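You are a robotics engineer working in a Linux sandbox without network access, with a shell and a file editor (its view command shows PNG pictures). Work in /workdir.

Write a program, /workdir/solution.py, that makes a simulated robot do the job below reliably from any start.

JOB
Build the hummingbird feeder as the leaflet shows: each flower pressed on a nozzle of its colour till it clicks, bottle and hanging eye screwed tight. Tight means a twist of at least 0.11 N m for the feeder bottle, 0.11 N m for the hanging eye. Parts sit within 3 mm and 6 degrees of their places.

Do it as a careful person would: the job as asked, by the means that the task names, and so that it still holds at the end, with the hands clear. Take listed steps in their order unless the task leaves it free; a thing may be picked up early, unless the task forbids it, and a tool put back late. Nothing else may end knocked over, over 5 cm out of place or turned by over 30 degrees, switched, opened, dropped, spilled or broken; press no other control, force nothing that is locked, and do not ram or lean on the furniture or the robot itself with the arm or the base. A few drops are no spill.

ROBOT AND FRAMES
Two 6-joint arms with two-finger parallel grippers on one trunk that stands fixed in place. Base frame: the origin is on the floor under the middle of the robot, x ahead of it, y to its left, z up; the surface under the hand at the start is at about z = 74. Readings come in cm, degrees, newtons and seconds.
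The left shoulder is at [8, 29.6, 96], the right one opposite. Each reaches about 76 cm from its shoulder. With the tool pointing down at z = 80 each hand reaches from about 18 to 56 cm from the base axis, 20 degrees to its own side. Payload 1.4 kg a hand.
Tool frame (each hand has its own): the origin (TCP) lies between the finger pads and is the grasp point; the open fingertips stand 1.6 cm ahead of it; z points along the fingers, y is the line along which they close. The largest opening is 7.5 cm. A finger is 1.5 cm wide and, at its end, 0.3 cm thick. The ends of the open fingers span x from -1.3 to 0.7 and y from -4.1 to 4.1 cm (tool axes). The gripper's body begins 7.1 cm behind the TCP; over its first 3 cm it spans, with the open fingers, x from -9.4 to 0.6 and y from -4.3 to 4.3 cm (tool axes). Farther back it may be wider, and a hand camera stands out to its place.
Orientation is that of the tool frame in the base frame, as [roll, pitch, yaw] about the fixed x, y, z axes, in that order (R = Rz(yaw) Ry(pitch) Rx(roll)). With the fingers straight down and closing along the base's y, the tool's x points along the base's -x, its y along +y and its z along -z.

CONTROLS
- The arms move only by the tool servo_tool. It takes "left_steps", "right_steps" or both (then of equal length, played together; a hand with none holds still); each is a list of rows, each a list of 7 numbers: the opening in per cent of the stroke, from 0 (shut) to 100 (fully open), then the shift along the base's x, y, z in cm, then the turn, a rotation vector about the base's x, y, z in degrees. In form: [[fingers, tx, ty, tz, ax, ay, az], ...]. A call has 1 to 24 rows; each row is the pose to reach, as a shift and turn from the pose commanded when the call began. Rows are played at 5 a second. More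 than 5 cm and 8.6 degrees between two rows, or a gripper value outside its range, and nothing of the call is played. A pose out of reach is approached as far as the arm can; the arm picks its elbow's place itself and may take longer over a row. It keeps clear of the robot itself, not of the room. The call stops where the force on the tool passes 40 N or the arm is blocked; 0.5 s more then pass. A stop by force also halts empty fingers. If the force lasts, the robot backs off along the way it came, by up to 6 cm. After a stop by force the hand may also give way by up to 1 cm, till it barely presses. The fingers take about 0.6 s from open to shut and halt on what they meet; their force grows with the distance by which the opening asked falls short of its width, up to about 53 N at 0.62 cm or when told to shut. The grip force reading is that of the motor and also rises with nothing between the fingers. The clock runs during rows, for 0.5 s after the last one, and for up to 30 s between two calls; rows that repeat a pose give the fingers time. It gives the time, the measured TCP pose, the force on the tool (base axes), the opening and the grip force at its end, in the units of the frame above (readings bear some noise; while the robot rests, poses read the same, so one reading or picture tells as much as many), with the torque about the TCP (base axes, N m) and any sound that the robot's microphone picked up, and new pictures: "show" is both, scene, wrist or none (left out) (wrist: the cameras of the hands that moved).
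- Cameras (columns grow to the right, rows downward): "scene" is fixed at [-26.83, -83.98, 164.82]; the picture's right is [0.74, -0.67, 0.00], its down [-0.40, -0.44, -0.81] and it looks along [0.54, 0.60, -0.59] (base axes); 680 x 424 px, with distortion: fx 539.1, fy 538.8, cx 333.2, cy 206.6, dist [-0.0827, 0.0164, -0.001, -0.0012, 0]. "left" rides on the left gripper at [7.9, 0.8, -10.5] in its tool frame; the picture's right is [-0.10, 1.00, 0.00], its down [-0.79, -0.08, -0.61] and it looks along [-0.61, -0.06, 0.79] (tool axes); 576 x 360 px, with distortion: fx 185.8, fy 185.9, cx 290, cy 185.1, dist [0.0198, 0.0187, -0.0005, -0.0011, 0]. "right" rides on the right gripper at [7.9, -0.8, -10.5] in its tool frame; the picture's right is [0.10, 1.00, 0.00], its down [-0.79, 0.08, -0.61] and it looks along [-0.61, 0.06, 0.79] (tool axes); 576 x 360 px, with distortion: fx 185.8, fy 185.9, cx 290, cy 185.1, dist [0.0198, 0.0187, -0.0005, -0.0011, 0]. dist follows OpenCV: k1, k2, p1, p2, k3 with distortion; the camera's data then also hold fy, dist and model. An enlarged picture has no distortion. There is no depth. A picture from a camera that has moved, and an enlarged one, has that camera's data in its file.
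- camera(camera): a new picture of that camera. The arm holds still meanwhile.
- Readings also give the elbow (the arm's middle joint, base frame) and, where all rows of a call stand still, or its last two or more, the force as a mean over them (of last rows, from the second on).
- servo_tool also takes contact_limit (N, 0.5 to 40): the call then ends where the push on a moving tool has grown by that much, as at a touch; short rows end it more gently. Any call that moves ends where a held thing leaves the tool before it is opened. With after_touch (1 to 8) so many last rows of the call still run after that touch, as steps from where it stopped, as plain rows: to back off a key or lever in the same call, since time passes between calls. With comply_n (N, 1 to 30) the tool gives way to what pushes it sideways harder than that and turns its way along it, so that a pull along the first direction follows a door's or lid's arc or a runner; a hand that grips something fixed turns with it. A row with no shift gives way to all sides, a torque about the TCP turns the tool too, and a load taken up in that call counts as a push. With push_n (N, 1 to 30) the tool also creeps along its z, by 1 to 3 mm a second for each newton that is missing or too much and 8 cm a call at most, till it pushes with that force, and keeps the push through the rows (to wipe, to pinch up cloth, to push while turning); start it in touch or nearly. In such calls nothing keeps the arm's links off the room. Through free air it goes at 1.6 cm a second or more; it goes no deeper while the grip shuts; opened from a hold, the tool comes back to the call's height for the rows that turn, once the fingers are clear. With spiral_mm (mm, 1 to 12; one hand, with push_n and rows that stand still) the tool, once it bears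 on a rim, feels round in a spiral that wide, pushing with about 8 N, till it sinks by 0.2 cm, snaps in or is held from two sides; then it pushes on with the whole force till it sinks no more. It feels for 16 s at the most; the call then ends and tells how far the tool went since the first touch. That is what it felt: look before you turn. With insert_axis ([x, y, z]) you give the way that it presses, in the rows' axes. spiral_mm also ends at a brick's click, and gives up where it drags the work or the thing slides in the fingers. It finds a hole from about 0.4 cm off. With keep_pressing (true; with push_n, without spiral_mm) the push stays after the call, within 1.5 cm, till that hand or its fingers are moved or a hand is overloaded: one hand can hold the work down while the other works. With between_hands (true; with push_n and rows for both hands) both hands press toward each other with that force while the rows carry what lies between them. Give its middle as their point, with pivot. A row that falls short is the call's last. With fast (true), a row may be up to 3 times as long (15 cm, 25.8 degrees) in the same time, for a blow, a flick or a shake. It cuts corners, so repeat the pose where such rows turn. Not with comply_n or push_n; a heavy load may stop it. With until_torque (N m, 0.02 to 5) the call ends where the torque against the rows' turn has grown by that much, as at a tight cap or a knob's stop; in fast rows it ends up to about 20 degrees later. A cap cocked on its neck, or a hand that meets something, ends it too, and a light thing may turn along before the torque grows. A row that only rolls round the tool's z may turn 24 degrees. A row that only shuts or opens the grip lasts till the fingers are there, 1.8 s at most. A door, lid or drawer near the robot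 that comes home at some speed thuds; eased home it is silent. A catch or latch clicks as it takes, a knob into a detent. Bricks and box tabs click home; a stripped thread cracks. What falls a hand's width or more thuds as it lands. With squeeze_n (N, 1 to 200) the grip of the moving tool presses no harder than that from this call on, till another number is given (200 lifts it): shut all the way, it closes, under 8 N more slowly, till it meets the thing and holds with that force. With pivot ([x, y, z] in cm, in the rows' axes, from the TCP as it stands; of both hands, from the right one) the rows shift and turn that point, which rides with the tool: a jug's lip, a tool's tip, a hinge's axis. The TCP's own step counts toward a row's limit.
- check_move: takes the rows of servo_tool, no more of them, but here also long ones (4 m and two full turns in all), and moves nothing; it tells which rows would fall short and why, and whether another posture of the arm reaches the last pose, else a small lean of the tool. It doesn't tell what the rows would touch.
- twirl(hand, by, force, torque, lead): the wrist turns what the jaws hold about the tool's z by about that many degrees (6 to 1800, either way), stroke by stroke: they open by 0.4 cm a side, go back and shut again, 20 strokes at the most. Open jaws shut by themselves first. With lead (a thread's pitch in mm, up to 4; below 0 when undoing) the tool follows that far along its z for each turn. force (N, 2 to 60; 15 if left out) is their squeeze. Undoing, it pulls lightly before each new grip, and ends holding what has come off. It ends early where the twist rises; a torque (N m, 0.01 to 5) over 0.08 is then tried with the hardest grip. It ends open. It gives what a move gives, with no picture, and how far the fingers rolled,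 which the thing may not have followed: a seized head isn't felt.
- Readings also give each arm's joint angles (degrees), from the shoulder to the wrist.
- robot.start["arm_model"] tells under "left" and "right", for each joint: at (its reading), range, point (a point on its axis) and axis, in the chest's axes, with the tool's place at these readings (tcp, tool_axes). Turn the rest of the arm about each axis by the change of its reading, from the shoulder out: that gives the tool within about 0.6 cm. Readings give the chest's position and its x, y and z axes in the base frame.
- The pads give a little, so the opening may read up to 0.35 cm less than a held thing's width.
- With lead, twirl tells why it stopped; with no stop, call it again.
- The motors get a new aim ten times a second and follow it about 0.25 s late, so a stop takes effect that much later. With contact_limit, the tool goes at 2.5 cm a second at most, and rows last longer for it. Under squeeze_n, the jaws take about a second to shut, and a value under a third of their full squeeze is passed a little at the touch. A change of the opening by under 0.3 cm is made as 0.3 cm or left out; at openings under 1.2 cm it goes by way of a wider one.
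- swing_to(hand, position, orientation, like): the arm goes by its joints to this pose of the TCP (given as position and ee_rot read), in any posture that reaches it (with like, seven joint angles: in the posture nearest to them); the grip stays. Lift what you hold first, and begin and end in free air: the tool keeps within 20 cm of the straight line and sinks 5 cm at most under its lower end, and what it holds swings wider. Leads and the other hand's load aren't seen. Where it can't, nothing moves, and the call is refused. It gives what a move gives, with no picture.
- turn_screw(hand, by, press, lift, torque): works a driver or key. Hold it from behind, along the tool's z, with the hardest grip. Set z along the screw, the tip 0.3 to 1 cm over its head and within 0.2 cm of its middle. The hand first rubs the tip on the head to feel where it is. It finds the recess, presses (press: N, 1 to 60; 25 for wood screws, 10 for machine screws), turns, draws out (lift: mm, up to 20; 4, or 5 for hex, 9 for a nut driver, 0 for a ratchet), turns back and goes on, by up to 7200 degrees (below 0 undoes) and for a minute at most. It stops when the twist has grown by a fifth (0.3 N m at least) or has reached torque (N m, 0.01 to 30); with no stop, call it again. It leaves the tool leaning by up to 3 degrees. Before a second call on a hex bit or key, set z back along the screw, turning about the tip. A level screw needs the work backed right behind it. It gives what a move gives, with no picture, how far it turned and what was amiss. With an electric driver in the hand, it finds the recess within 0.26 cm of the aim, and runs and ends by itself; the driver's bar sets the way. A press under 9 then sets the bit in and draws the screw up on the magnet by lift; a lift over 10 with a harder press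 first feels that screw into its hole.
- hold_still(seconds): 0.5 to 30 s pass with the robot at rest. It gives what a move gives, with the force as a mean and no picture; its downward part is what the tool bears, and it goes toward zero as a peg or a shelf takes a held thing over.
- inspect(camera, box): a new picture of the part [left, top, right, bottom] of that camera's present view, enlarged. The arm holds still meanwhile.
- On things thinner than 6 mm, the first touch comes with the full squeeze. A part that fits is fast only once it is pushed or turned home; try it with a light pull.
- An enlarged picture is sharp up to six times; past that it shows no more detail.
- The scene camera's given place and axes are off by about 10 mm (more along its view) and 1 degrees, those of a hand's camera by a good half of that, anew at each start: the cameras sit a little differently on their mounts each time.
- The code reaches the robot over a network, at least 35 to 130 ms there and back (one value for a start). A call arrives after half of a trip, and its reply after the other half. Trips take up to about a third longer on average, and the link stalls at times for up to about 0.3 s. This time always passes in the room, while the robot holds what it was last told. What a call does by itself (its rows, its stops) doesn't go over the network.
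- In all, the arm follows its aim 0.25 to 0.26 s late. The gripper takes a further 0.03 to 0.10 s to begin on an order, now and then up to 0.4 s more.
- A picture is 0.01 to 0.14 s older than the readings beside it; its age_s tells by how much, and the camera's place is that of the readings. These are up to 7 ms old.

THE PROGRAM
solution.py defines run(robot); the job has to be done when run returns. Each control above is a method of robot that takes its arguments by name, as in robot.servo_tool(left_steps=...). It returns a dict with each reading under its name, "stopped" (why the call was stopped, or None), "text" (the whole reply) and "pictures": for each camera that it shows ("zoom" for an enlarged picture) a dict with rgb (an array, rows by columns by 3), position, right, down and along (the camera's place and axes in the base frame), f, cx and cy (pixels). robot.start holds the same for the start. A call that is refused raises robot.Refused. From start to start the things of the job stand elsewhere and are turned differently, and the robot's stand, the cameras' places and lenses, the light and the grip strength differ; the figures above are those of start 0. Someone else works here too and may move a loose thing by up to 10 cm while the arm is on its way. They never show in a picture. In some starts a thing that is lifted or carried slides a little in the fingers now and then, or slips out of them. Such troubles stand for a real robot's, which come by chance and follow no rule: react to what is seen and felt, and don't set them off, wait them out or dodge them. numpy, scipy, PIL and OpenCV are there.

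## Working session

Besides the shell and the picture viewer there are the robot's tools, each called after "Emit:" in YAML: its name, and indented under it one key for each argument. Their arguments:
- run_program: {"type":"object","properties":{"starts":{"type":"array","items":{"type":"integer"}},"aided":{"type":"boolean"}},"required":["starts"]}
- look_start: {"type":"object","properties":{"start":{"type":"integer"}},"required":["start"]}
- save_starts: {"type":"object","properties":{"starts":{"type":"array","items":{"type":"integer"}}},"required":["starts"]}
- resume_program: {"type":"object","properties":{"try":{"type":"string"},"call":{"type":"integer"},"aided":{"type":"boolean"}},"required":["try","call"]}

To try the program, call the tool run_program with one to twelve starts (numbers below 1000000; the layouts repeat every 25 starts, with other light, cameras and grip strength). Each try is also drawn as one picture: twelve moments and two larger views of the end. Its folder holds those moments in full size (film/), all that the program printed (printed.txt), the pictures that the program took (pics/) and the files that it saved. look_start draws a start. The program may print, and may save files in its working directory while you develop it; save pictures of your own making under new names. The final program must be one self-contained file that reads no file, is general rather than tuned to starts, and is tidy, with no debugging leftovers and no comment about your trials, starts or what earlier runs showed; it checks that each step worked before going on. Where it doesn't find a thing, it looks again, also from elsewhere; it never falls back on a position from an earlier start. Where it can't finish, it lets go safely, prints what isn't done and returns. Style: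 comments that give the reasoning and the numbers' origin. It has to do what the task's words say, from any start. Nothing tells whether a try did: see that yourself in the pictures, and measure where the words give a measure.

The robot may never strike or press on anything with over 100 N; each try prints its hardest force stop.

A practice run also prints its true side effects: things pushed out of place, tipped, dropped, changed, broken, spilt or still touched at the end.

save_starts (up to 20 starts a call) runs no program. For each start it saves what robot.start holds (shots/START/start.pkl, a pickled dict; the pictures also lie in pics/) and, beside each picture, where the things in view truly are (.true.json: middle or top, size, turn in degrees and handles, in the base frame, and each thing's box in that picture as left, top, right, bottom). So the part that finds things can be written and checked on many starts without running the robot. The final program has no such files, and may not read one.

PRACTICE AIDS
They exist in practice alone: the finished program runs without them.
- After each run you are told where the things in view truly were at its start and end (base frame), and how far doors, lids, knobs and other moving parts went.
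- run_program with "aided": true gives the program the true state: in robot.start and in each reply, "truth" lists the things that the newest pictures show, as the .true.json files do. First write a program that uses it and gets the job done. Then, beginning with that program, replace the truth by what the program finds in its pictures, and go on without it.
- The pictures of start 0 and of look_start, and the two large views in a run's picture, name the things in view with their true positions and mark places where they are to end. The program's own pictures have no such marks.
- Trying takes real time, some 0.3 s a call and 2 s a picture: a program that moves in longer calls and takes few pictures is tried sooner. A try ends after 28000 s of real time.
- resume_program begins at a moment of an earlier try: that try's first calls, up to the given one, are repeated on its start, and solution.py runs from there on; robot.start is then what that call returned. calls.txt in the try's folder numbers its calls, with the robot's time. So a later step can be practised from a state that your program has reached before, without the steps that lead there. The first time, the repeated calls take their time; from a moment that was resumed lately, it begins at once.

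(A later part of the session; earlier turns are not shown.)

```bash
cd /workdir; cat src/80_assembly.py
```

```text
# ------------------------------------------------------ building the feeder

# For each part on the feeder: the height of its seat on its host, how far above that it is clear
# of the host, and how far above it the post, nozzle or stem meets its hole. All from the shapes.
SEATS = {COVER: (2.62, 2.85, 2.8), YELLOW_FLOWER: (.4, .9, .86), WHITE_FLOWER: (.4, .9, .86), BOTTLE: (4.4, 1.1, 1.02),
         HOOD: (10.35, 6.3, 4.4), CUP: (13.75, 2.9, 2.8), EYE: (15.8, .85, .8)}
# Where the next tries aim if a part misses its hole: round the place where the hole was seen.
PECKS = [np.zeros(3)] * 2 + list(circle(0.16, 0, 5))
# The turn that takes each thread from its start to its stop.
THREADS = {BOTTLE: 900, EYE: 1090}
STROKE_ROLL = 106
# The twist in N m that counts as tight: the 0.11 asked for, and twice the error of its reading.
TIGHT = 0.15
# The least score of a sighting right on a part's seat, where little else can be.
SEATED_SCORE = 1.25
TRIES = 8


class Assembly(Handling):

    def __init__(self, robot):
        super().__init__(robot)
        self.turned = {BOTTLE: 0, EYE: 0}
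        self.running = {BOTTLE: [], EYE: []}
        self.mounting = None

    def choose_site(self):
        """The place for the feeder that has the fewest things in its way."""
        def cost(spot):
            crowd = sum((1000 if thing is self.dish else 20) + SITE_RADIUS - gap
                        for thing, gap in self.gaps_round(spot).items() if gap < SITE_RADIUS)
            return crowd + abs(self.right.distance(spot) - 33) + 0.5 * self.left.distance(spot)

        # Nearer than this, the command for a hard push on the near nozzles would lie in the platform.
        spots = grid(np.arange(30.5, 36), np.arange(-14, 0), [TABLE_Z])
        spots = spots[(np.abs(self.right.distance(spots) - 32.5) < 2.5) & (self.left.distance(spots) < 46.5)]
        self.site = min(spots, key=cost)

    def gaps_round(self, spot):
        return {t: length((apply(t.pose(), t.part.skin) - spot)[:, :2]).min() for t in self.things
                if t.known and t not in self.family(self.basin)}

    def place_basin(self):
        if self.site is None:
            self.choose_site()
        for _ in range(10):
            thing, gap = min(self.gaps_round(self.site).items(), key=lambda item: item[1])
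            if gap < SITE_RADIUS - 1 and thing is not self.dish:
                self.fetch(thing)
        if length((self.basin.place - self.site)[:2]) > 1.5:
            goal = Goal(None, spun(pose(self.site)))
            self.set_down(self.take(self.basin, goal), goal)
        if length((self.basin.place - self.site)[:2]) > 1.5:
            raise Trouble('the basin is not where it was to go')

    def goal_for(self, thing, host, slants, places=((0, 0, 0),)):
        """The goal of a part's seats on its host; a screwed part is brought to the start of its thread."""
        z, clear, catch = SEATS[thing.part]
        start = catch if thing.part in THREADS else 0
        seats = [seat for place in places for seat in spun(pose([*place[:2], z + start]), 10)]
        return Goal(host, seats, clear - start, slants)

    def see_feeder(self, arm):
        """Measure the feeder and the held part together, from the hand and from the scene camera."""
        feeder, held = self.family(self.basin), [arm.held] if arm.held else []
        points = np.vstack([apply(t.pose(), t.part.skin) for t in feeder + held])
        views = self.picture(arm.camera), self.picture(self.scene, points)
        for _ in range(2):
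            seen = [thing for view in views for thing in self.measure_all(view, feeder + held)]
            if set(seen) & set(feeder):
                return seen
            self.jostle(1.5)
        self.basin.lose()
        raise Trouble('the feeder is not where it was')

    def jostle(self, shift):
        """Allow for the feeder having slid on the table, and the cover on the basin."""
        self.basin.unsettle(on_table(shift, 0))
        if self.cover.parent is self.basin:
            self.cover.unsettle([.04, .04, 0, 0, 0, 8 * shift])

    def offset(self, arm, goal, seat):
        """Where the held part is from its seat."""
        return arm.held.place - goal.pose(seat)[:3, 3]

    def align(self, arm, goal, seat, aim):
        """Hold the part just clear of its host and right over its seat."""
        for k in range(5):
            self.see_feeder(arm)
            miss = length((self.offset(arm, goal, seat) - aim)[:2])
            if miss > 3:
                raise Trouble('the feeder stands otherwise than it did')
            if k and miss < 0.1:
                return
            arm.settle(shifted(self.holding(arm, goal, seat, goal.clear + 0.6), aim), -UP, 0.08)
            arm.refuge = arm.place + UP
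            self.see_held(arm, 0.2)

    def mount(self, thing, goal, lower, sure):
        """Aim a part at its post, nozzle or stem and `lower` it until that says that it is on; returns the arm.

        Its height is then known to within `sure`. A part that may be fast on the feeder is let go
        there whatever goes wrong, or the hand would carry the feeder off.
        """
        arm = self.take(thing, goal)
        arm.home, self.mounting = False, (thing, goal)
        seat = self.carry(arm, goal)
        try:
            for aim in PECKS:
                self.see_held(arm)
                self.align(arm, goal, seat, aim)
                self.jostle(0.1)
                arm.home = lower(arm, goal, seat, aim)
                if arm.home:
                    return arm
                arm.slide(self.holding(arm, goal, seat, goal.clear + 1))
                self.jostle(0.2)
            raise Trouble(f'the {thing.name} does not find its hole')
        finally:
            if arm.home:
                turn = rz(heading((inverse(goal.host.pose()) @ thing.pose())[:3, 0]))
                self.let_go(arm, thing, goal.host, pose(seat[:3, 3], turn), [.06, .06, sure, 1, 1, 3])
                self.jostle(0.3)
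                arm.withdraw()

    def height_of(self, arm, thing):
        """How far a part on the feeder is seen above its seat."""
        for _ in range(2):
            if thing in self.see_feeder(arm) + [thing for camera in (arm.camera, self.scene) if self.look(camera, thing)]:
                return thing.local()[2, 3] - SEATS[thing.part][0]
            thing.unsettle([.2, .2, .8, 4, 4, 15])
        thing.lose()
        raise Trouble(f'the {thing.name} is not on the feeder')

    def slip_on(self, arm, goal, seat, aim):
        catch = SEATS[arm.held.part][2]
        arm.descend(shifted(self.holding(arm, goal, seat, catch - 1), aim), 0.3)
        if self.offset(arm, goal, seat)[2] > catch - 0.5:
            return False
        # From here the post or stem leads it.
        arm.descend(shifted(arm.pose(), (-0.2 - self.offset(arm, goal, seat)[2]) * UP), 0.5)
        return self.offset(arm, goal, seat)[2] < 0.6

    def stack(self, thing, host):
        """Lower the cover over the post, or the hood or the cup over the stem."""
        arm = max(self.arms, key=lambda arm: arm.place[0])
        if thing.parent is not host:
            arm = self.mount(thing, self.goal_for(thing, host, (-22, 55)), self.slip_on, 0.25)
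        if abs(self.height_of(arm, thing)) > 0.35:
            raise Trouble(f'the {thing.name} is not down on its seat')

    def free_nozzles(self, part):
        taken = [flower.local()[:2, 3] for flower in self.flowers if flower.parent is self.cover]
        places = [nozzle_place(k) for k in range(part is WHITE_FLOWER, 6, 2)]
        return [place for place in places if all(length(place[:2] - other) > 2 for other in taken)]

    def press_on(self, arm, goal, seat, aim):
        """Push the flower down its nozzle, harder and harder until it clicks; nothing else shows that it is fast."""
        arm.slide(shifted(self.holding(arm, goal, seat, 0.2), aim), 0.3, push=5)
        if self.offset(arm, goal, seat)[2] < 0.6:
            T = arm.pose()
            for push in (11, 17, 23, 29):
                if not arm.home:
                    arm.slide(T, 0.5, push)
        return arm.home

    def fit_flower(self, part, count):
        """Press flowers of one colour on their nozzles until `count` of them are on."""
        loose = [flower for flower in self.flowers if flower.part is part and flower.parent is None]
        if 3 - len(loose) >= count:
            return
        flower = min(loose, key=lambda flower: min(arm.distance(flower.place) for arm in self.arms))
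        # Held at more of a slant, it would turn in the fingers when pressed.
        goal = self.goal_for(flower, self.cover, (-12, 22), self.free_nozzles(part))
        self.see_feeder(self.mount(flower, goal, self.press_on, 0.03))

    def arc(self, arm, axis, until, step):
        """Joint readings that turn the upright tool about an upright axis as far as the roll `until`."""
        T, path = arm.pose(), []
        T = pose(axis) @ pose(R=turn_onto(T[:3, 2], -UP)) @ pose(-axis) @ T
        for k in range(40):
            q = arm.joints(pose(axis, rz(step * k)) @ pose(-axis) @ T)
            if k and (q[5] - until) * step > 0:
                break
            path.append(q)
        return path

    def regrip(self, arm, thing):
        """Take a part that sits on its thread from above, with the wrist turned far back."""
        def best_grasp():
            options = [(arm.joints(grasp.T)[5], grasp) for grasp in grasps(thing, [0])]
            return max((option for option in options if option[0] < STROKE_ROLL + 3), key=lambda option: option[0])

        roll, grasp = best_grasp()
        if length(arm.place - grasp.T[:3, 3]) > 1.2 or angle_between(arm.pose()[:3, 2], -UP) > 8:
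            self.take_turn(arm)
            arm.opening = min(FULL_GAP, 2 * thing.part.radius + 1.8)
            self.hover(arm, grasp)
        else:
            arm.grip(2 * thing.part.radius + 2.2)
            arm.follow(self.arc(arm, apply(thing.pose(), grasp.point), roll, 18), fast=True)
            self.measure_all(self.picture(arm.camera), self.family(thing))
            grasp = best_grasp()[1]
            arm.settle(shifted(grasp.T, 0.3 * UP), -UP, 0.15)
        self.close_on(arm, grasp)

    def stroke(self, arm, thing, host, push):
        """Turn a part clockwise as far as the wrist goes, and let go; returns the twists read."""
        self.regrip(arm, thing)
        twists = []
        try:
            path = self.arc(arm, apply(thing.pose(), GRIPS[thing.part][0][0] * UP), -STROKE_ROLL, -7)
            arm.follow(path[:1], 1, push)
            for first in range(1, len(path), 6):
                arm.follow(path[first:first + 6], 3, push)
                twists.append(arm.twist)
            self.turned[thing.part] += 7 * (len(path) - 1)
        finally:
            z, _, catch = SEATS[thing.part]
            z += catch * max(0, 1 - self.turned[thing.part] / THREADS[thing.part])
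            turn = rz(heading((inverse(host.pose()) @ thing.pose())[:3, 0]))
            self.let_go(arm, thing, host, pose(z * UP, turn), [.03, .03, .15, .3, .3, 4])
            self.jostle(0.35)
        return twists

    def touch_on(self, arm, goal, seat, aim):
        """Set the part on the start of its thread and move it a little: if the thread has taken, the feeder comes along.

        The start of a thread holds a pull of about 3 N, enough for the basin but not for the whole
        feeder. So the bottle is lifted, and the eye is moved sideways, where a loose one slides on the stem.
        """
        arm.home, T = True, shifted(self.holding(arm, goal, seat, 0), aim)
        for push in (0, LIGHT_PUSH):
            arm.slide(T, 0.25, push, eased=True)
        T, stand, level = arm.pose(), self.basin.pose(), self.offset(arm, goal, seat)[2]
        if arm.held is self.eye:
            aside = unit(T[:3, 1] * [1, 1, 0])
            arm.slide(shifted(T, np.copysign(1.3, aside @ (self.site - stand[:3, 3])) * aside), 0.3, LIGHT_PUSH, eased=True)
        else:
            arm.slide(shifted(T, 1.2 * UP), 0.4, 0, eased=True)
        self.basin.unsettle([.4, .4, .5 * (arm.held is self.bottle), 1, 1, 0])
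        try:
            self.see_feeder(arm)
            arm.home = length(self.offset(arm, goal, seat) - level * UP) < 0.4
        finally:
            self.basin.put(None, shifted(stand, (self.basin.place - stand[:3, 3]) * [1, 1, 0]), on_table(0.3, 0))
            if arm.home:
                arm.descend(self.holding(arm, goal, seat, level - 0.1), 0.4)
        return arm.home

    def tighten(self, arm, thing, host):
        """Turn a part stroke by stroke; returns the twist that it took in the last one.

        The feeder is held by its friction on the table alone, so it turns along once the thread is
        tight, at a twist that grows with the push: about 0.01 N m for each N. Nothing can strip.
        """
        part, twist = thing.part, 0.0
        while self.turned[part] < THREADS[part] - 60:
            early = self.turned[part] < THREADS[part] - 400
            self.running[part] += self.stroke(arm, thing, host, 10) * early
        for push in (18, 22, 26, 30):
            if twist < TIGHT:
                # What the joints' own friction adds to the reading is known from the easy turns.
                twist = np.median(self.stroke(arm, thing, host, push)) - np.median(self.running[part])
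        return twist

    def screw(self, thing, host):
        """Screw the bottle on the post, or the eye on the stem."""
        arm, part = self.right, thing.part
        if thing.parent is not host:
            # The bottle is stood up first; the lying eye can only be brought from the side.
            goal = self.goal_for(thing, host, (-12, 12) if part is BOTTLE else (-88, 88))
            self.turned[part], self.running[part] = 0, []
            self.height_of(self.mount(thing, goal, self.touch_on, 0.1), thing)
        # From now on the feeder's turn on the table is not known, and no longer matters.
        for rider in self.flowers + [self.cover]:
            rider.tracked = False
        twist = self.tighten(arm, thing, host)
        arm.grip(2 * part.radius + 2.2)
        arm.refuge = arm.place + GRIPS[part][0][3] * UP
        arm.withdraw()
        thing.unsettle([0, 0, .4, 0, 0, 0])
        height = self.height_of(arm, thing)
        if twist < TIGHT or height > 0.35:
            raise Trouble(f'the {thing.name} takes {twist:.2f} N m and is {height:.1f} cm above its seat')

    def free_hands(self):
        """Take the hands back from whatever they touch, and put down what they hold."""
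        for arm in self.arms:
            if arm.held is not None:
                with contextlib.suppress(Trouble):  # the fingers meet if the thing is gone
                    arm.grip(0)
            if arm.refuge is not None:
                arm.relax()
                if arm.held is None:
                    arm.grip(max(arm.opening, arm.gap + 1.2, 3))
                arm.withdraw()
        for arm in self.arms:
            if arm.held is not None:
                self.update(self.picture(arm.camera))
                self.sweep(self.scene)
                self.put_away(arm)

    def put_away(self, arm):
        """Put the held thing on the table: in a steady rest if the grip allows one, else with the least fall."""
        thing, leaning = arm.held, []
        for hand in (pose(R=hand_axes(0, tilt)) for tilt in TILTS):
            T = hand @ thing.local()
            lowest = min(apply(T, thing.part.skin)[:, 2].min(), apply(hand, finger_points(FULL_GAP))[:, 2].min() - 0.4)
            leaning.append(pose((TABLE_Z + T[2, 3] - lowest) * UP, rz(-heading(T[:3, 2])) @ T[:3, :3]))
        for rest in steady_rests(thing.part) + sorted(leaning, key=lambda rest: apply(rest, thing.about)[2]):
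            goal = self.berths(thing, rest)
            if self.choose_seat(arm, thing, thing.local(), arm.gap, goal):
                return self.set_down(arm, goal, rest)
        raise Trouble(f'no place is found for the {thing.name}')

    def look_on_seat(self, camera, thing, goal):
        """A part that has left the hand may have dropped over its post or stem."""
        T = goal.pose(goal.seats[0])
        view = self.picture(camera, apply(T, thing.part.skin))
        score, U, _ = sighting(view, thing.part, pose(T[2, 3] * UP), apply(T, thing.about), self.bodies(camera))
        if score > SEATED_SCORE and length(np.subtract(*view.pixels([U[:3, 3], T[:3, 3]]))) < view.scale(T[:3, 3]):
            turn = rz(heading((inverse(goal.host.pose()) @ U)[:3, 0]))
            thing.put(goal.host, pose(goal.seats[0][:3, 3], turn), [.06, .06, .4, 1, 1, 10])

    def recover(self):
        """After a failure: hands back and empty, and every part found again."""
        self.free_hands()
        for camera in [arm.camera for arm in self.arms if arm.place[0] > 22] + [self.scene]:
            if camera is not self.scene:
                self.update(self.picture(camera))
            if self.mounting and self.mounting[0] in self.missing() and self.mounting[0] not in self.flowers:
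                self.look_on_seat(camera, *self.mounting)
        self.hunt()

    def steps(self):
        """The leaflet's steps, in its order."""
        flowers = [(f'{part.name} {k + 1}', self.fit_flower, part, k + 1) for part in (YELLOW_FLOWER, WHITE_FLOWER) for k in range(3)]
        return [('finding the parts', self.survey), ('basin', self.place_basin), ('cover', self.stack, self.cover, self.basin), *flowers,
                ('bottle', self.screw, self.bottle, self.basin), ('hood', self.stack, self.hood, self.bottle),
                ('ant cup', self.stack, self.cup, self.bottle), ('hanging eye', self.screw, self.eye, self.bottle)]

    def attempt(self, name, step, *arguments):
        """Do a step, trying again after each failure; false if it cannot be done."""
        for tries in range(TRIES):
            self.whim = 4.0 * tries
            try:
                if tries:
                    self.recover()
                step(*arguments)
                return True
            except Trouble as trouble:
                print(f'{name}: {trouble}')
        return False

    def clear_hands(self):
        for tries in range(3):
            self.whim = 10.0 * tries
            try:
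                self.free_hands()
                for arm in sorted(self.arms, key=lambda arm: -arm.place[0]):
                    self.park(arm)
                return
            except Trouble as trouble:
                print(f'clearing the hands: {trouble}')


def run(robot):
    job = Assembly(robot)
    steps = job.steps()
    while steps and job.attempt(*steps[0]):
        steps.pop(0)
    job.clear_hands()
    print('Not done: ' + ', '.join(step[0] for step in steps) if steps else 'The feeder is built.')
```

```bash
cd /workdir; cat dev/harness.py dev/h2.py dev/f1.py; cat dev/tb dev/sm dev/lg dev/ov dev/pm; ls runs | tail -40
```

```text
# ================= development harness (never part of the final program) =================
import pickle, time, os, traceback, sys
np.set_printoptions(precision=2, suppress=True, linewidth=200)
PARTS={'basin':BASIN,'cover':COVER,'hood':HOOD,'bottle':BOTTLE,'cup':CUP,'eye':EYE,'dish':DISH}
def true_part(t):
    n=t['name'].split()[-1]
    if n=='flower': return WHITE_FLOWER if 'white' in t['name'] else YELLOW_FLOWER
    return PARTS.get(n)
def true_pose(t):
    n=t['name'].split()[-1]
    R=rz(t['yaw']-(90 if n=='eye' else 18 if n=='flower' else 0))@ry(t['tilt'])
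    return pose(np.array(t['centre'])-R@[0,0,t['size'][2]/2],R)
class Tap:
    def __init__(s,robot,n=0): s.r,s.start,s.n,s.truth,s.clock,s.last=robot,robot.start,n,robot.start.get('truth'),0,robot.start
    def __getattr__(s,name):
        if name.startswith('__') or name=='r': raise AttributeError(name)
        if name=='Refused': return s.r.Refused
        f=getattr(s.r,name)
        def call(**kw):
            t=time.time(); r=f(**kw); s.n+=1; assert s.n<1700,'too many calls'; STAT[name]=STAT.get(name,np.zeros(2))+[1,time.time()-t]
            if r.get('truth'): s.truth=r['truth']
            s.clock=r.get('clock',s.clock); s.last=r if 'left_force' in r or 'right_force' in r else s.last
            extra={k:v for k,v in r.items() if not k.startswith(('left_','right_','chest','clock','pictures','text','truth','stopped','taken')) and 'stops so far' not in k and 'times; it' not in k and 'joints allow' not in k}
            if name in('twirl','hold_still'):
                h=kw.get('hand','right'); print(f'   [{s.n}]',{k:v for k,v in kw.items() if 'steps' not in k},'z',r[h+'_position'][2],'F',r[h+'_force'],'T',r[h+'_torque'],'gap',r[h+'_finger_gap'],r[h+'_finger_force'])
            if r.get('stopped') or extra: print(f'   [{s.n}] {name}',r.get('stopped'),extra)
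            return r
        return call
    def __getstate__(s): return dict(n=s.n)
STAT={}; LAGS=[]; SHOTS=[]; VERBOSE=[True]; TRACE=[True]
def overlay(view,fits,label):
    k=2 if view.focal[0]<300 else 1
    im=cv2.resize(view.raw[...,::-1],None,fx=k,fy=k,interpolation=cv2.INTER_CUBIC)
    for U,ok in fits:
        for u,o in zip(U,ok): cv2.circle(im,(int(((u[0]+.5)*k-.5)*16),int(((u[1]+.5)*k-.5)*16)),14,(0,255,0) if o else (255,0,255),-1,cv2.LINE_AA,4)
    cv2.putText(im,label,(4,16),0,.55,(0,255,255),1); return im
def install(tap):
    os.makedirs('ov',exist_ok=True)
    v0=View.__init__; f0=Fit.__init__
    def vinit(s,picture,camera):
        v0(s,picture,camera); s.raw=picture['rgb']; s.picture=picture; s.n=tap.n; s.marks=[]
    def finit(s,view,solids,about,expected,doubt,others,seen=None):
        t=time.time(); f0(s,view,solids,about,expected,doubt,others,seen); STAT['fit']=STAT.get('fit',np.zeros(2))+[1,time.time()-t]
        name=next((p.name for p in (*PARTS.values(),YELLOW_FLOWER,WHITE_FLOWER) if p.solids is solids),'fingers')
        if s.count and seen is None and view.camera.name and sys._getframe(1).f_code.co_name=='match': SHOTS.append(dict(n=view.n,cam=view.camera.name,C=view.T.copy(),name=name,expected=expected,doubt=doubt,T=s.T,quality=s.quality,count=s.count,about=about,others=[(next((p.name for p in (*PARTS.values(),YELLOW_FLOWER,WHITE_FLOWER) if p.solids is b),None) or [(type(k).__name__,k.colour,getattr(k,'corners',None),getattr(k,'profile',None),getattr(k,'T',None)) for k in b],T) for b,T in others]))
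        quiet=sys._getframe(1).f_code.co_name=='fit_near'
        if s.count and not quiet:
            o=s.outline()
            if len(o):
                U=view.pixels(apply(s.T,o.local)); E,w=o.edges(U,2.); view.marks.append((U,(length(E-U)<s.tolerance*1.3)&(w>.3)))
                cv2.imwrite(f'ov/{view.n:04d}.jpg',overlay(view,view.marks,f'{view.n} {view.camera.name}'))
        if VERBOSE[0] and not quiet: print(f'      fit[{view.n}] {view.camera.name} {name} n{s.count} q{s.quality:.2f} s{s.surprise:.1f} d{s.change} sd{np.sqrt(np.diag(doubt))[:3]} -> {np.sqrt(np.diag(s.covariance))[:3] if s.count else 0}')
    s0=Arm.send
    def send(s,poses,ways=0,**o):
        s0(s,poses,ways,**o); r=tap.last; LAGS.append((tap.n,s.side,s.q,s.command,s.aim,ways,s.slack.copy(),sys._getframe(1).f_locals.get('push','x'),sys._getframe(2).f_code.co_name))
        if TRACE[0]:
            h=s.side; d=change_between(poses[-1],forward(h,s.q))
            print(f'   [{tap.n}] {h[0]} n{len(poses)} at{s.place} off{d[:3]} F{r[h+"_force"]} T{r[h+"_torque"]} g{s.gap}',o or '',r.get('heard') or '')
    Arm.send=send
    r0=Bench.route
    def route(s,arm,T,w):
        t=time.time(); way=r0(s,arm,T,w); STAT['route']=STAT.get('route',np.zeros(2))+[1,time.time()-t]
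        if way is None or len(way)>1: print('   route',w,round(time.time()-t,1),way and (len(way),[forward(arm.side,q)[:3,3].astype(int).tolist() for q in way[::5]]))
        return way
    Bench.route=route
    View.__init__=vinit; Fit.__init__=finit
def seed(job,tap,noise=.7):
    """start from the truth, blurred"""
    rng=np.random.default_rng(0); free=[t for t in job.things if not t.known]
    for t in tap.truth:
        part=true_part(t)
        if part is None:
            continue
        if any(k.part is part and k.known and length(k.middle-t['centre'])<3.5 for k in job.things): continue
        th=next((k for k in free if k.part is part),None)
        if th: free.remove(th); th.put(None,shifted(true_pose(t),np.r_[rng.normal(size=2)*noise,0]),on_table(1.,6) if part is not EYE else [1,1,.05,2,2,6])
def compare(job,tap):
    for t in tap.truth:
        part=true_part(t); c=[k for k in job.things if k.part is part and k.known]
        if c:
            k=min(c,key=lambda k:length(k.middle-t['centre'])); print('   ',k.name,'true',t['centre'],t['yaw'],t['tilt'],'err',k.middle-apply(true_pose(t),k.about),'axis',round(angle_between(k.pose()[:3,2],true_pose(t)[:3,2]),1))
def show_truth(tap,*names):
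    print('   truth:','; '.join(f"{t['name']} {t['centre']} y{t['yaw']} t{t['tilt']}" for t in tap.truth or [] if any(n in t['name'] for n in names)))
def snap(job,tap,label,camera=None,points=None):
    v=job.picture(camera or job.scene,points); cv2.imwrite(f'ov/{v.n:04d}.jpg',overlay(v,[],f'{v.n} {label}')); return v
def freeze(job):
    for v in job.lenses.values(): v.rgb=v.tints=v.raw=None
    for a in job.arms: a.reply={k:v for k,v in a.reply.items() if k!='pictures'}
def state_of(job):
    def ref(o): return None if o is None else ('arm',o.side) if isinstance(o,Arm) else ('thing',job.things.index(o))
    def plain(o): return {k:v for k,v in vars(o).items() if k in('q','opening','slack','bias','way','command','aim','gap','T','own','rests')}
    return dict(x=job.beliefs.x,P=job.beliefs.P,scene=job.scene.T,extra={k:v for k,v in vars(job).items() if isinstance(v,(int,float,bool,str,np.ndarray))},
        arms=[(plain(a),a.camera.T,ref(a.held)) for a in job.arms],things=[(plain(t),ref(t.parent),{k:v for k,v in vars(t).items() if isinstance(v,(int,float,bool))}) for t in job.things])
def restore(job,S):
    def deref(r): return None if r is None else getattr(job,r[1]) if r[0]=='arm' else job.things[r[1]]
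    job.beliefs.x,job.beliefs.P,job.scene.T=S['x'],S['P'],S['scene']
    if len(S['things'])==12: job.dish.own=job.beliefs.add(np.zeros(6))
    pass; vars(job).update(S['extra'])
    for a,(d,T,h) in zip(job.arms,S['arms']): vars(a).update(d); a.aim=d.get('aim',a.q); a.camera.T=T; a.held=deref(h)
    for t,(d,p,e) in zip(job.things,S['things']): vars(t).update(d); vars(t).update(e); t.parent=deref(p); t.T=np.eye(4) if t.T is None else t.T
def checkpoint(job,tap,name):
    S=state_of(job); S['n']=tap.n; S['pictures']=job.first_pictures
    pickle.dump(S,open(f'cp_{name}.pkl','wb')); print(f'CHECKPOINT {name} call {tap.n} clock {tap.clock}')
def begin(robot,cls,resume=None):
    tap=Tap(robot); install(tap)
    if resume:
        S=pickle.load(open(resume,'rb')); tap.start=dict(robot.start); tap.start['pictures']=S['pictures']; tap.n=S['n']
        for side in SIDE:
            for k,v in (('_torque',[0,0,0]),('_ee_rot',[180,0,180]),('_position',[30,20*SIDE[side],96]),('_finger_gap',7.5)): tap.start.setdefault(side+k,v)
    job=cls(tap); job.first_pictures=tap.start['pictures']
    if resume: restore(job,S)
    return job,tap
def run(robot):
    import sys
    t=time.time(); out=sys.stdout; sys.stdout=open('log.txt','w',buffering=1); err=''
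    try: experiment(robot)
    except Exception: err=traceback.format_exc()[-900:]; print(err)
    print('stat',{k:v.round().tolist() for k,v in STAT.items()},'real',round(time.time()-t))
    pickle.dump([k for k in SHOTS if k['count']],open('shots.pkl','wb'))
    pickle.dump(LAGS,open('lags.pkl','wb'))
    sys.stdout=out; print(err or ''.join(open('log.txt').readlines()[-2:]))

# ---- whole-job harness
import io
class Pk(pickle.Pickler):
    def persistent_id(s,o):
        if isinstance(o,Tap): return ('tap',)
        if isinstance(o,Part): return ('g',next(k for k,v in globals().items() if v is o))
        if isinstance(o,type) and globals().get(o.__name__) is o and o.__name__!='Rotation': return ('g',o.__name__)
        if isinstance(o,np.ndarray):
            if o is STANDING: return ('g','STANDING')
            if o.ndim==3 and o.size>10000: return ('none',)
class Un(pickle.Unpickler):
    def persistent_load(s,p): return s.tap if p[0]=='tap' else None if p[0]=='none' else globals()[p[1]]
def save_job(job,tap,name,left):
    with open(f'cp_{name.replace(" ","_")}.pkl','wb') as f: Pk(f).dump((job,tap.n,left))
def load_job(path,tap):
    u=Un(open(path,'rb')); u.tap=tap; job,n,left=u.load()
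    if tap is not None: tap.n=n
    return job,left
def truth_of(tap,thing):
    c=[t for t in tap.truth or [] if true_part(t) is thing.part]
    return min(c,key=lambda t:length(thing.middle-t['centre'])) if c else None
def rel_err(tap,a,b):
    ta,tb=truth_of(tap,a),truth_of(tap,b)
    if not(ta and tb): return ''
    A,B=true_pose(ta),true_pose(tb)
    return f'err{(a.place-b.place)-(A[:3,3]-B[:3,3])} tilt{ta["tilt"]}'
def trace(cls,name,after=None):
    f=getattr(cls,name)
    def g(s,*a,**k):
        tap=s.robot; desc=' '.join(getattr(x,'name',None) or getattr(x,'side',None) or (f'{x.thing.name} slant{x.slant:.0f} tilt{angle_between(x.T[:3,2],-UP):.0f} at{x.T[:3,3].round().astype(int)}' if isinstance(x,Grasp) else '') for x in a)
        if after is None: print(f'  [{tap.n}] {name} {desc}')
        r=f(s,*a,**k)
        if after: print(f'  [{tap.n}] {name} {desc}',after(s,tap,r,*a))
        return r
    setattr(cls,name,g)
def instrument():
    for n in('pick','fetch','draw','pinch','recover','put_away','regrip'): trace(Assembly,n)
    trace(Assembly,'close_on',lambda s,tap,r,arm,g:f'gap {arm.gap}')
    trace(Assembly,'carry',lambda s,tap,r,arm,g:f'q{arm.q.round().astype(int)} tilt{angle_between(arm.pose()[:3,2],-UP):.0f} slid{s.beliefs.x[arm.held.own]}')
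    trace(Assembly,'align',lambda s,tap,r,arm,goal,seat,*a:f'off{s.offset(arm,goal,seat)} '+rel_err(tap,arm.held,goal.host))
    for n in('slip_on','press_on','touch_on'): trace(Assembly,n,lambda s,tap,r,arm,goal,seat,aim:f'{r} off{s.offset(arm,goal,seat)} F{tap.last[arm.side+"_force"]} '+(rel_err(tap,arm.held,goal.host) if arm.held.part in THREADS else ''))
    trace(Assembly,'tighten',lambda s,tap,r,*a:f'twist {r:.3f}')
    f0=Bench.turn_cover
    def tc(s,v):
        r=f0(s,v)
        if r: print('  cover turned',v.n)
        return r
    Bench.turn_cover=tc
    trace(Assembly,'height_of',lambda s,tap,r,arm,t:f'{r:.2f} '+rel_err(tap,t,t.parent))
    trace(Assembly,'set_down',lambda s,tap,r,*a:'')
    trace(Assembly,'stroke',lambda s,tap,r,arm,thing,host,push:f'push{push} {r} z{arm.place[2]:.2f} {s.turned[BOTTLE]}/{s.turned[EYE]}')
def whole(robot,resume=None,stop=None):
    tap=Tap(robot); install(tap); instrument()
    if resume: job,left=load_job(resume,tap)
    else: job=Assembly(tap); left=len(job.steps())
    steps=job.steps()[-left:]
    while steps:
        name=steps[0][0]; print('STEP',name,'call',tap.n,'clock',tap.clock)
        if not job.attempt(*steps[0]): break
        steps.pop(0); save_job(job,tap,name,len(steps)); print('DONE',name,'call',tap.n)
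        if name.startswith('find') and tap.truth: compare(job,tap)
        if name==stop: break
    if not steps or name!=stop: job.clear_hands()
    job.picture(job.scene,apply(job.basin.pose(),grid([-9,9],[-9,9],[0,25])))
    print('END left:',[s[0] for s in steps],'calls',tap.n,'clock',tap.clock)
def experiment(robot): whole(robot)
#!/bin/bash
# tb RUN: troubles, odd events and retries of all starts
for d in /workdir/runs/$1*; do echo "== $(basename $d)"; grep -v "stops so far.: .[0-9].*}$\|^      fit\|^   \[[0-9]*\] [lr] n\|^   route\|^DONE\|^STEP\|^stat\|heard': 'snap\|true \[" $d/log.txt | grep "^[a-zA-Z]\|^   \[\|False\|draw\|cover turned\|tighten\|put_away" | cut -c1-${2:-150}; done
#!/bin/bash
# sm RUN [from-pattern]: the steps without fits and moves
cut -c1-${3:-190} /workdir/runs/$1*/log.txt | grep -v "stops so far.: .[0-9].*}$\|^      fit\|^   \[[0-9]*\] [lr] n\|^   route\|^DONE" | sed -n "/${2:-STEP}/,\$p"
#!/bin/bash
# lg RUN [grep -v pattern]
cut -c1-${3:-200} /workdir/runs/$1*/log.txt | grep -v "${2:-^$}"
#!/usr/bin/env python3
# ov RUN cols width call numbers or ranges...
import sys,glob,cv2,os
sys.path.insert(0,'/workdir/dev')
from mont import mont
run=sorted(glob.glob(f'/workdir/runs/{sys.argv[1]}*'))[-1];cols,w=int(sys.argv[2]),int(sys.argv[3]);ims=[]
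fs=sorted(glob.glob(run+'/ov/*.jpg'))
for a in sys.argv[4:]:
    lo,hi=map(int,(a+'-'+a).split('-')[:2])
    for f in fs:
        if lo<=int(os.path.basename(f)[:4])<=hi:
            im=cv2.imread(f);ims.append(cv2.resize(im,(w,int(w*.625)),interpolation=cv2.INTER_AREA))
print(len(ims),[os.path.basename(f)[:4] for f in fs][-60:] if not ims else '');mont(ims,cols,'/workdir/pics/a.png')
#!/usr/bin/env python3
# pm cols width run:call,call ...
import sys,cv2,glob; sys.path.insert(0,'/workdir/dev')
from mont import mont
cols,w=int(sys.argv[1]),int(sys.argv[2]); ims=[]
for a in sys.argv[3:]:
    r,ns=a.split(':'); d=sorted(glob.glob(f'/workdir/runs/{r}*'))[-1]
    for n in ns.split(','):
        f=glob.glob(f'{d}/ov/{int(n):04d}.jpg')
        if f: ims.append(cv2.resize(cv2.imread(f[0]),(w,int(w*.625)),interpolation=cv2.INTER_AREA))
        else: print('none',r,n)
mont(ims,cols,'/workdir/pics/a.png')
036_start110
037_start110
038_start125
038_start126
038_start127
038_start128
038_start129
038_start131
038_start132
038_start133
038_start134
038_start135
038_start136
039_start150
039_start152
039_start157
040_start150
040_start152
040_start157
040_start177
041_start177
042_start175
042_start182
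042_start202
042_start207
043_start200
043_start225
043_start232
043_start250
044_start300
044_start302
044_start307
044_start325
044_start327
044_start332
045_start307
045_start325
045_start350
045_start352
046_start125
```

```bash
cd /workdir; cat src/40_beliefs.py; cat src/20_shapes.py
```

```text
# ----------------------------------------------------------------- beliefs

class Beliefs:
    """One Kalman filter over the errors of arms and cameras and the poses of all parts.

    Its nodes (Scene, Arm, Lens, Thing) each own some of its numbers, and give pose(x) in the
    base frame for any value x of all of them.
    """

    def __init__(self):
        self.x, self.P = np.zeros(0), np.zeros((0, 0))

    def add(self, deviation, mean=0.0):
        own = np.arange(len(deviation)) + len(self.x)
        self.x, self.P = np.r_[self.x, np.zeros(len(own)) + mean], np.pad(self.P, (0, len(own)))
        self.P[own, own] = np.square(deviation)
        return own

    def fade(self, own, keep, covariance):
        """Keep a share of what is known about some numbers, and add new doubt to them."""
        self.x[own] *= keep
        self.P[own] *= keep
        self.P[:, own] *= keep
        self.P[np.ix_(own, own)] += covariance

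    def doubt(self, node, observer, about):
        """How each number moves `node` as seen from `observer`, and the covariance of that."""
        used = np.unique(np.r_[node.numbers(), observer.numbers()])
        here, there = node.pose(), observer.pose()

        def apparent(values):
            x = self.x.copy()
            x[used] = values
            return change_between(here, there @ inverse(observer.pose(x)) @ node.pose(x), about)

        effect = np.zeros((6, len(self.x)))
        effect[:, used] = slopes(apparent, self.x[used])
        return effect, effect @ self.P @ effect.T

    def weigh(self, effect, surprise, noise):
        """Take in a measurement that is off its expected value by `surprise`."""
        gain = self.P @ effect.T @ np.linalg.inv(effect @ self.P @ effect.T + noise)
        self.x = self.x + gain @ surprise
        self.P = self.P - gain @ effect @ self.P

    def learn(self, effect, fit):
        """Take in a Fit, which has already weighed its picture against the doubt."""
        gain = self.P @ effect.T @ np.linalg.inv(fit.doubt)
        self.x = self.x + gain @ fit.change
        self.P = self.P - gain @ (fit.doubt - fit.covariance) @ gain.T
        self.P = (self.P + self.P.T) / 2


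class Node:
    """A pose T in the frame of a parent node (or the base frame), with six numbers for its error."""

    about = np.zeros(3)

    def __init__(self, beliefs, parent, T, deviation):
        self.beliefs, self.parent, self.T = beliefs, parent, T
        self.own = beliefs.add(deviation)

    def numbers(self):
        return self.own if self.parent is None else np.r_[self.own, self.parent.numbers()]

    def local(self, x=None):
        return nudged(self.T, (self.beliefs.x if x is None else x)[self.own], self.about)

    def pose(self, x=None):
        return self.local(x) if self.parent is None else self.parent.pose(x) @ self.local(x)

    @property
    def place(self):
        return self.pose()[:3, 3]


class Camera(Node):
    def __init__(self, beliefs, name, arm, T, shift, turn):
        super().__init__(beliefs, arm, T, [shift] * 3 + [turn] * 3)
        self.name = name


class Thing(Node):
    """A part on the table (no parent), in a hand (an Arm) or on the feeder (another Thing)."""

    def __init__(self, beliefs, part):
        super().__init__(beliefs, None, np.eye(4), np.zeros(6))
        self.part, self.name, self.about = part, part.name, part.middle
        # `rests` are the ways in which it may be resting when it is searched for. Only things
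        # whose shape and turn are well known are `tracked`, that is, measured in every picture.
        self.found, self.rests, self.tracked = False, RESTS[part][-1:] if part in (BOTTLE, EYE) else [STANDING], part is not DISH

    @property
    def known(self):
        return self.found and (not isinstance(self.parent, Thing) or self.parent.known)

    @property
    def middle(self):
        return apply(self.pose(), self.about)

    def carriers(self):
        """The things and the arm that this one rests on, nearest first."""
        above = self.parent.carriers() if isinstance(self.parent, Thing) else []
        return [] if self.parent is None else [self.parent] + above

    def put(self, parent, T, deviation):
        """Believe the thing at T in its parent's frame, forgetting where it was before."""
        self.found, self.parent, self.T = True, parent, T
        self.beliefs.fade(self.own, 0, self.covariance(deviation) + rolling(self.part, T) * (parent is None))

    def lose(self):
        """It is somewhere else, and may have fallen over."""
        self.put(None, self.pose(), np.zeros(6))
        self.found, self.rests = False, RESTS[self.part]

    def unsettle(self, deviation):
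        self.beliefs.fade(self.own, 1, self.covariance(deviation))

    def covariance(self, deviation):
        keep = np.eye(6)
        if not self.part.period:
            keep[3:, 3:] -= np.outer(self.T[:3, 2], self.T[:3, 2])
        return keep @ np.diag(np.square(deviation)) @ keep


def on_table(shift, turn, upright=True):
    """The deviations of a thing that rests on the table: it slides and spins, and rocks if it lies."""
    return [shift, shift, 0.02, 0.15, 0.15, turn] if upright else [shift, shift, 0.05, 2, 2, turn]


# ------------------------------------------------------------------ shapes

GROUND, RED, YELLOW, WHITE, GREEN, DARK_GREEN, PINK, ORANGE, BROWN, DARK, UNKNOWN = range(11)
# How each colour differs from the grey table in the three channels of View.tints.
TINT = np.array([[0, 0, 0], [.5, .25, 0], [.1, .42, .1], [.01, .02, .19], [-.24, .02, -.08],
                 [-.32, .02, -.3], [.06, .02, .13], [.38, .35, 0], [.15, .17, -.04], [0, 0, -.15], [0, 0, 0]])


class Lathe:
    """A solid of revolution, given by its (radius, height) profile."""

    def __init__(self, colour, profile, T=np.eye(4)):
        self.colour, self.profile, self.T, self.back = colour, np.array(profile, float), T, inverse(T)
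        r, z = self.profile.T
        self.middle = apply(T, [0, 0, (z.min() + z.max()) / 2])
        self.radius = np.hypot(r.max(), np.ptp(z) / 2) + 0.01

    def cast(self, origin, rays):
        """The distance along each ray to the surface (infinite where it misses), and the normal there."""
        o, d = apply(self.back, origin), rays @ self.T[:3, :3]
        (r0, z0), (dr, dz) = self.profile[:-1].T, np.diff(self.profile, axis=0).T
        flat = np.abs(dz) < 1e-6
        slope = dr / np.where(flat, 1, dz)
        e, g = r0 + slope * (o[2] - z0), slope * d[:, 2:]
        dd, od, oo = (d[:, :2] ** 2).sum(1)[:, None], (d[:, :2] @ o[:2])[:, None], o[:2] @ o[:2]
        a, b, c = dd - g * g, od - e * g, oo - e * e
        best = np.full(a.shape, np.inf)
        with np.errstate(all='ignore'):
            root = np.sqrt(b * b - a * c)
            for t in ((-b - root) / a, (-b + root) / a):
                t = np.where(flat, (z0 - o[2]) / d[:, 2:], t)
                share = np.where(flat, (np.sqrt(oo + t * (2 * od + t * dd)) - r0) / dr, (o[2] + t * d[:, 2:] - z0) / dz)
                best = np.where((share >= 0) & (share <= 1) & (t > 0), np.minimum(best, t), best)
        t, face = best.min(1), best.argmin(1)
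        out = unit((o + np.minimum(t, 1e3)[:, None] * d) * [1, 1, 0])
        normals = unit(out * dz[face, None] - UP * dr[face, None])
        return t, (normals * -np.sign((normals * d).sum(1, keepdims=True))) @ self.T[:3, :3].T

    def contours(self, origin, spacing):
        """Points and directions of all lines that may show as edges from `origin`."""
        o, points, directions = apply(self.back, origin), [], []
        for r, z in np.unique(self.profile[self.profile[:, 0] > 0.01].round(6), axis=0):
            ring = circle(r, z, int(np.clip(2 * np.pi * r / spacing, 12, 110)))
            points.append(ring)
            directions.append(np.cross(UP, ring) / r)
        for (r0, z0), (r1, z1) in zip(self.profile, self.profile[1:]):
            if abs(z1 - z0) < 0.15:
                continue
            cosine = (r0 + (r1 - r0) / (z1 - z0) * (o[2] - z0)) / max(length(o[:2]), 1e-6)
            for sign in (1, -1) if abs(cosine) < 1 else ():
                out = rz(heading(o) + sign * np.degrees(np.arccos(cosine)))[:, 0]
                line = along(out * r0 + UP * z0, out * r1 + UP * z1, spacing)
                points.append(line[0])
                directions.append(line[1])
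        return apply(self.T, np.vstack(points)), np.vstack(directions) @ self.T[:3, :3].T


class Block:
    """A convex solid, given by its corners."""

    def __init__(self, colour, corners):
        self.colour, self.corners = colour, np.array(corners, float)
        hull = ConvexHull(self.corners)
        self.planes = hull.equations
        self.edges = {tuple(sorted(np.delete(face, k))) for i, face in enumerate(hull.simplices) for k in range(3)
                      if self.planes[i, :3] @ self.planes[hull.neighbors[i, k], :3] < 0.9999}
        self.middle = self.corners.mean(0)
        self.radius = length(self.corners - self.middle).max()

    def cast(self, origin, rays):
        rate = rays @ self.planes[:, :3].T + 1e-12
        t = -(self.planes[:, :3] @ origin + self.planes[:, 3]) / rate
        entries = np.where(rate < 0, t, -np.inf)
        enter, leave = entries.max(1), np.where(rate > 0, t, np.inf).min(1)
        return np.where((enter < leave) & (enter > 0), enter, np.inf), self.planes[entries.argmax(1), :3]

    def contours(self, origin, spacing):
        lines = [along(*self.corners[list(edge)], spacing) for edge in sorted(self.edges)]
        return [np.vstack(part) for part in zip(*lines)]


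def along(a, b, spacing):
    """Evenly spaced points between a and b, each with the line's direction."""
    count = int(np.clip(length(b - a) / spacing, 1, 25))
    return a + ((np.arange(count) + 0.5) / count)[:, None] * (b - a), np.tile(unit(b - a), (count, 1))


def cast(bodies, origin, rays):
    """Distance, colour and tint of what each ray meets first among (solids, pose) bodies."""
    distance, colour, facing = np.full(len(rays), np.inf), np.full(len(rays), GROUND), np.ones(len(rays))
    for solids, T in bodies:
        o, d = apply(inverse(T), origin), rays @ T[:3, :3]
        for solid in solids:
            v = solid.middle - o
            near = np.flatnonzero(v @ v - np.maximum(d @ v, 0) ** 2 < solid.radius ** 2)
            if len(near):
                t, normals = solid.cast(o, d[near])
                nearer = t < distance[near]
                hit = near[nearer]
                distance[hit], colour[hit], facing[hit] = t[nearer], solid.colour, normals[nearer] @ T[2, :3]
    # Most light comes from above: an upright face gets about 60 % of what a level one gets.
    shade = np.where(np.isin(colour, (GROUND, DARK, PINK, GREEN, DARK_GREEN)), 0, np.clip(facing, 0, 1) - 1)
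    return distance, colour, TINT[colour] + np.outer(shade, [0, 0, 0.14])


def cylinder(colour, r, z0, z1, T=np.eye(4)):
    return Lathe(colour, [(0, z0), (r, z0), (r, z1), (0, z1)], T)


def rod(a, b, r):
    return cylinder(UNKNOWN, r, -r / 2, length(b - a) + r / 2, pose(a, turn_onto(UP, b - a)))


class Part:
    """One kind of part: what it looks like and what room it takes.

    Its frame has z along its axis and the origin in the middle of its foot as it sits in the
    feeder. `bulk` lists (radius, bottom, top) of cylinders that enclose it, and `period` is the
    turn about its axis after which it looks the same (0 for a round part).
    """

    def __init__(self, name, colour, solids, bulk, period=0):
        self.name, self.colour, self.solids, self.bulk, self.period = name, colour, solids, np.array(bulk), period
        self.radius, self.height = self.bulk[:, 0].max(), self.bulk[:, 2].max()
        r, z0, z1 = self.bulk.T
        self.middle = UP * np.average((z0 + z1) / 2, weights=r * (z1 - z0))
        self.skin = np.vstack([circle(r, z, int(6 + 3 * r)) for r, z0, z1 in bulk
                               for z in np.linspace(z0, z1, int(2 + (z1 - z0) / 2))])


def flower_part(name, colour):
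    arc = np.radians(np.linspace(-86, 86, 9))
    petal = np.array([(0, 0, 1.46)] + [(.915 + .74 * np.cos(t), .74 * np.sin(t), z) for t in arc for z in (1.58, 2.03)])
    solids = [cylinder(colour, .9, 0, 1.46), cylinder(ORANGE, .355, 1.46, 1.85)]
    solids += [Block(colour, petal @ rz(72 * k).T) for k in range(5)]
    return Part(name, colour, solids, [(.9, 0, 1.46), (1.65, 1.46, 2.03)], 72)


def nozzle_place(k):
    """Where nozzle k stands on the cover; even ones are yellow, odd ones white."""
    return rz(60 * k) @ [4.795, 0, 0] + UP * .4


# The sizes of the kit's parts, measured in enlarged pictures.
PERCH = [(8.42 + .2 * np.cos(t), 1.25 + .2 * np.sin(t)) for t in np.linspace(0, 2 * np.pi, 9)]
NOZZLE = [(1.13, 0), (.39, 0), (.39, .67), (.25, .86), (0, .86)]
BASIN = Part('basin', RED,
             [Lathe(RED, [(6.33, 2.62), (5.93, 2.62), (4.5, .38), (1.6, .38), (1.6, 5.42), (0, 5.42)]), Lathe(RED, PERCH),
              Lathe(GROUND, [(4.8, 0), (6.32, 2.61)])],  # from outside the bowl looks as grey as the table
             [(8.65, 0, 1.45), (6.35, 0, 2.6), (1.6, 0, 5.42)])
COVER = Part('cover', RED,
             [Lathe(RED, [(1.77, 0), (6.45, 0), (6.45, .28), (2.23, .28), (2.23, 1.72), (1.77, 1.72), (1.77, 0)]),
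              *[Lathe((YELLOW, WHITE)[k % 2], NOZZLE, pose(nozzle_place(k))) for k in range(6)]],
             [(6.45, 0, .4), (2.25, 0, 1.75)], 120)
YELLOW_FLOWER, WHITE_FLOWER = flower_part('yellow flower', YELLOW), flower_part('white flower', WHITE)
BOTTLE = Part('bottle', PINK,
              [cylinder(WHITE, 2.21, 0, 1.42), cylinder(WHITE, .41, 12, 16.6),
               Lathe(PINK, [(1.8, 1.42), (2.81, 3.2), (2.81, 10.4), (1.2, 12), (0, 12)])],
              [(2.25, 0, 2.3), (2.8, 2.3, 11), (2, 11, 12), (.4, 12, 16.6)])
HOOD = Part('hood', RED, [Lathe(RED, [(0, 1.8), (6.2, 0), (6.2, .2), (1.36, 2.1), (1.36, 3.33), (0, 3.33)])],
            [(6.2, 0, .7), (4.8, 0, 1.4), (3, 0, 2), (1.35, 0, 3.36)])
CUP = Part('ant cup', GREEN,
           [Lathe(GREEN, [(0, 0), (2.23, 0), (2.23, 1.88), (1.9, 1.88)]), Lathe(GREEN, [(.78, 1.9), (.44, 1.9)]),
            Lathe(DARK_GREEN, [(1.9, 1.88), (1.9, .3), (.78, .3), (.78, 1.9)]), Lathe(DARK_GREEN, [(.44, 1.9), (.44, 0)])],
           [(2.23, 0, 1.95)])
RING = [(.7, -.39), (1.4, -.39), (1.4, .39), (.7, .39), (.7, -.39)]
EYE = Part('hanging eye', WHITE,
           [Lathe(WHITE, [(.39, 0), (1.2, 0), (1.2, 1.04), (.93, 1.48), (0, 1.48)]), Lathe(DARK, [(0, 0), (.39, 0)]),
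            Lathe(WHITE, RING, pose([0, 0, 2.67], ry(90)))],
           [(1.3, 0, 3.99)], 180)
# Not part of the kit: a dish with a white ball in it, to be left alone and not taken for a white part.
BALL = [(1.67 * np.sin(t), 2.3 - 1.67 * np.cos(t)) for t in np.linspace(0, np.pi, 9)]
DISH = Part('dish', BROWN, [Lathe(BROWN, [(1.8, 0), (3, 1.2), (3.55, 2.8), (3.3, 2.8), (2.7, 1.3), (0, .5)]), Lathe(WHITE, BALL)],
            [(3.7, 0, 4)])

# Cuts through a finger in the tool frame, as its own camera shows it: z, thickness, x of the
# back edge. The front face is flat.
FINGER_CUTS = np.array([(1.52, .27, -.7), (-.5, .62, -2.32), (-1.24, .75, -2.75), (-3.3, 1.62, -3.97), (-5.6, 3.3, -9)])
FINGER_FRONT = .46
PALM = Block(UNKNOWN, grid([-9.4, .6], [-4.6, 4.6], [-14, -7.1]))
CAMERA_PLACE = np.array([7.9, 0, -10.5])
# The plate that carries both arms, measured in the scene picture.
PLATFORM = Block(UNKNOWN, grid([-8, 17.8], [-43.5, 43.5], [82, 87.5]))


def finger_corners(cuts, gap, sign):
    return [(x, sign * (gap / 2 + y), z) for z, thick, back in cuts
            for x, y in ((FINGER_FRONT, 0), (FINGER_FRONT, thick), (back, 0), (back, .3 * thick))]


def finger_solids(gap):
    return [Block(colour, finger_corners(FINGER_CUTS[rows], gap, sign)) for sign in (1, -1)
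            for colour, rows in ((DARK, slice(0, 3)), (DARK, slice(2, 4)), (UNKNOWN, slice(3, 5)))]


def finger_points(gap):
    z = [-5.6, -4.4, -3.3, -2.2, -1.24, -.5, .2, .9, 1.52]
    cuts = np.array([np.interp(z, FINGER_CUTS[::-1, 0], column[::-1]) for column in FINGER_CUTS.T]).T
    return np.vstack([finger_corners(cuts, gap, sign) for sign in (1, -1)])


# Balls (x, y, z, radius in the tool frame) that enclose palm, wrist, camera and camera stalk.
HAND_BALLS = np.array([(*p, 1.3) for p in grid(np.linspace(-8.3, -.5, 5), np.linspace(-3.4, 3.4, 5), [-8.3, -10.3, -12.3])]
                      + [(-4.4, 0, z, 3.6) for z in (-14, -16.6)]
                      + [(*CAMERA_PLACE + [0, y, 0], 1.7) for y in (-.8, .8)]
                      + [(x, 0, -12, 1.2) for x in (1.5, 3.5, 5.5)])
```

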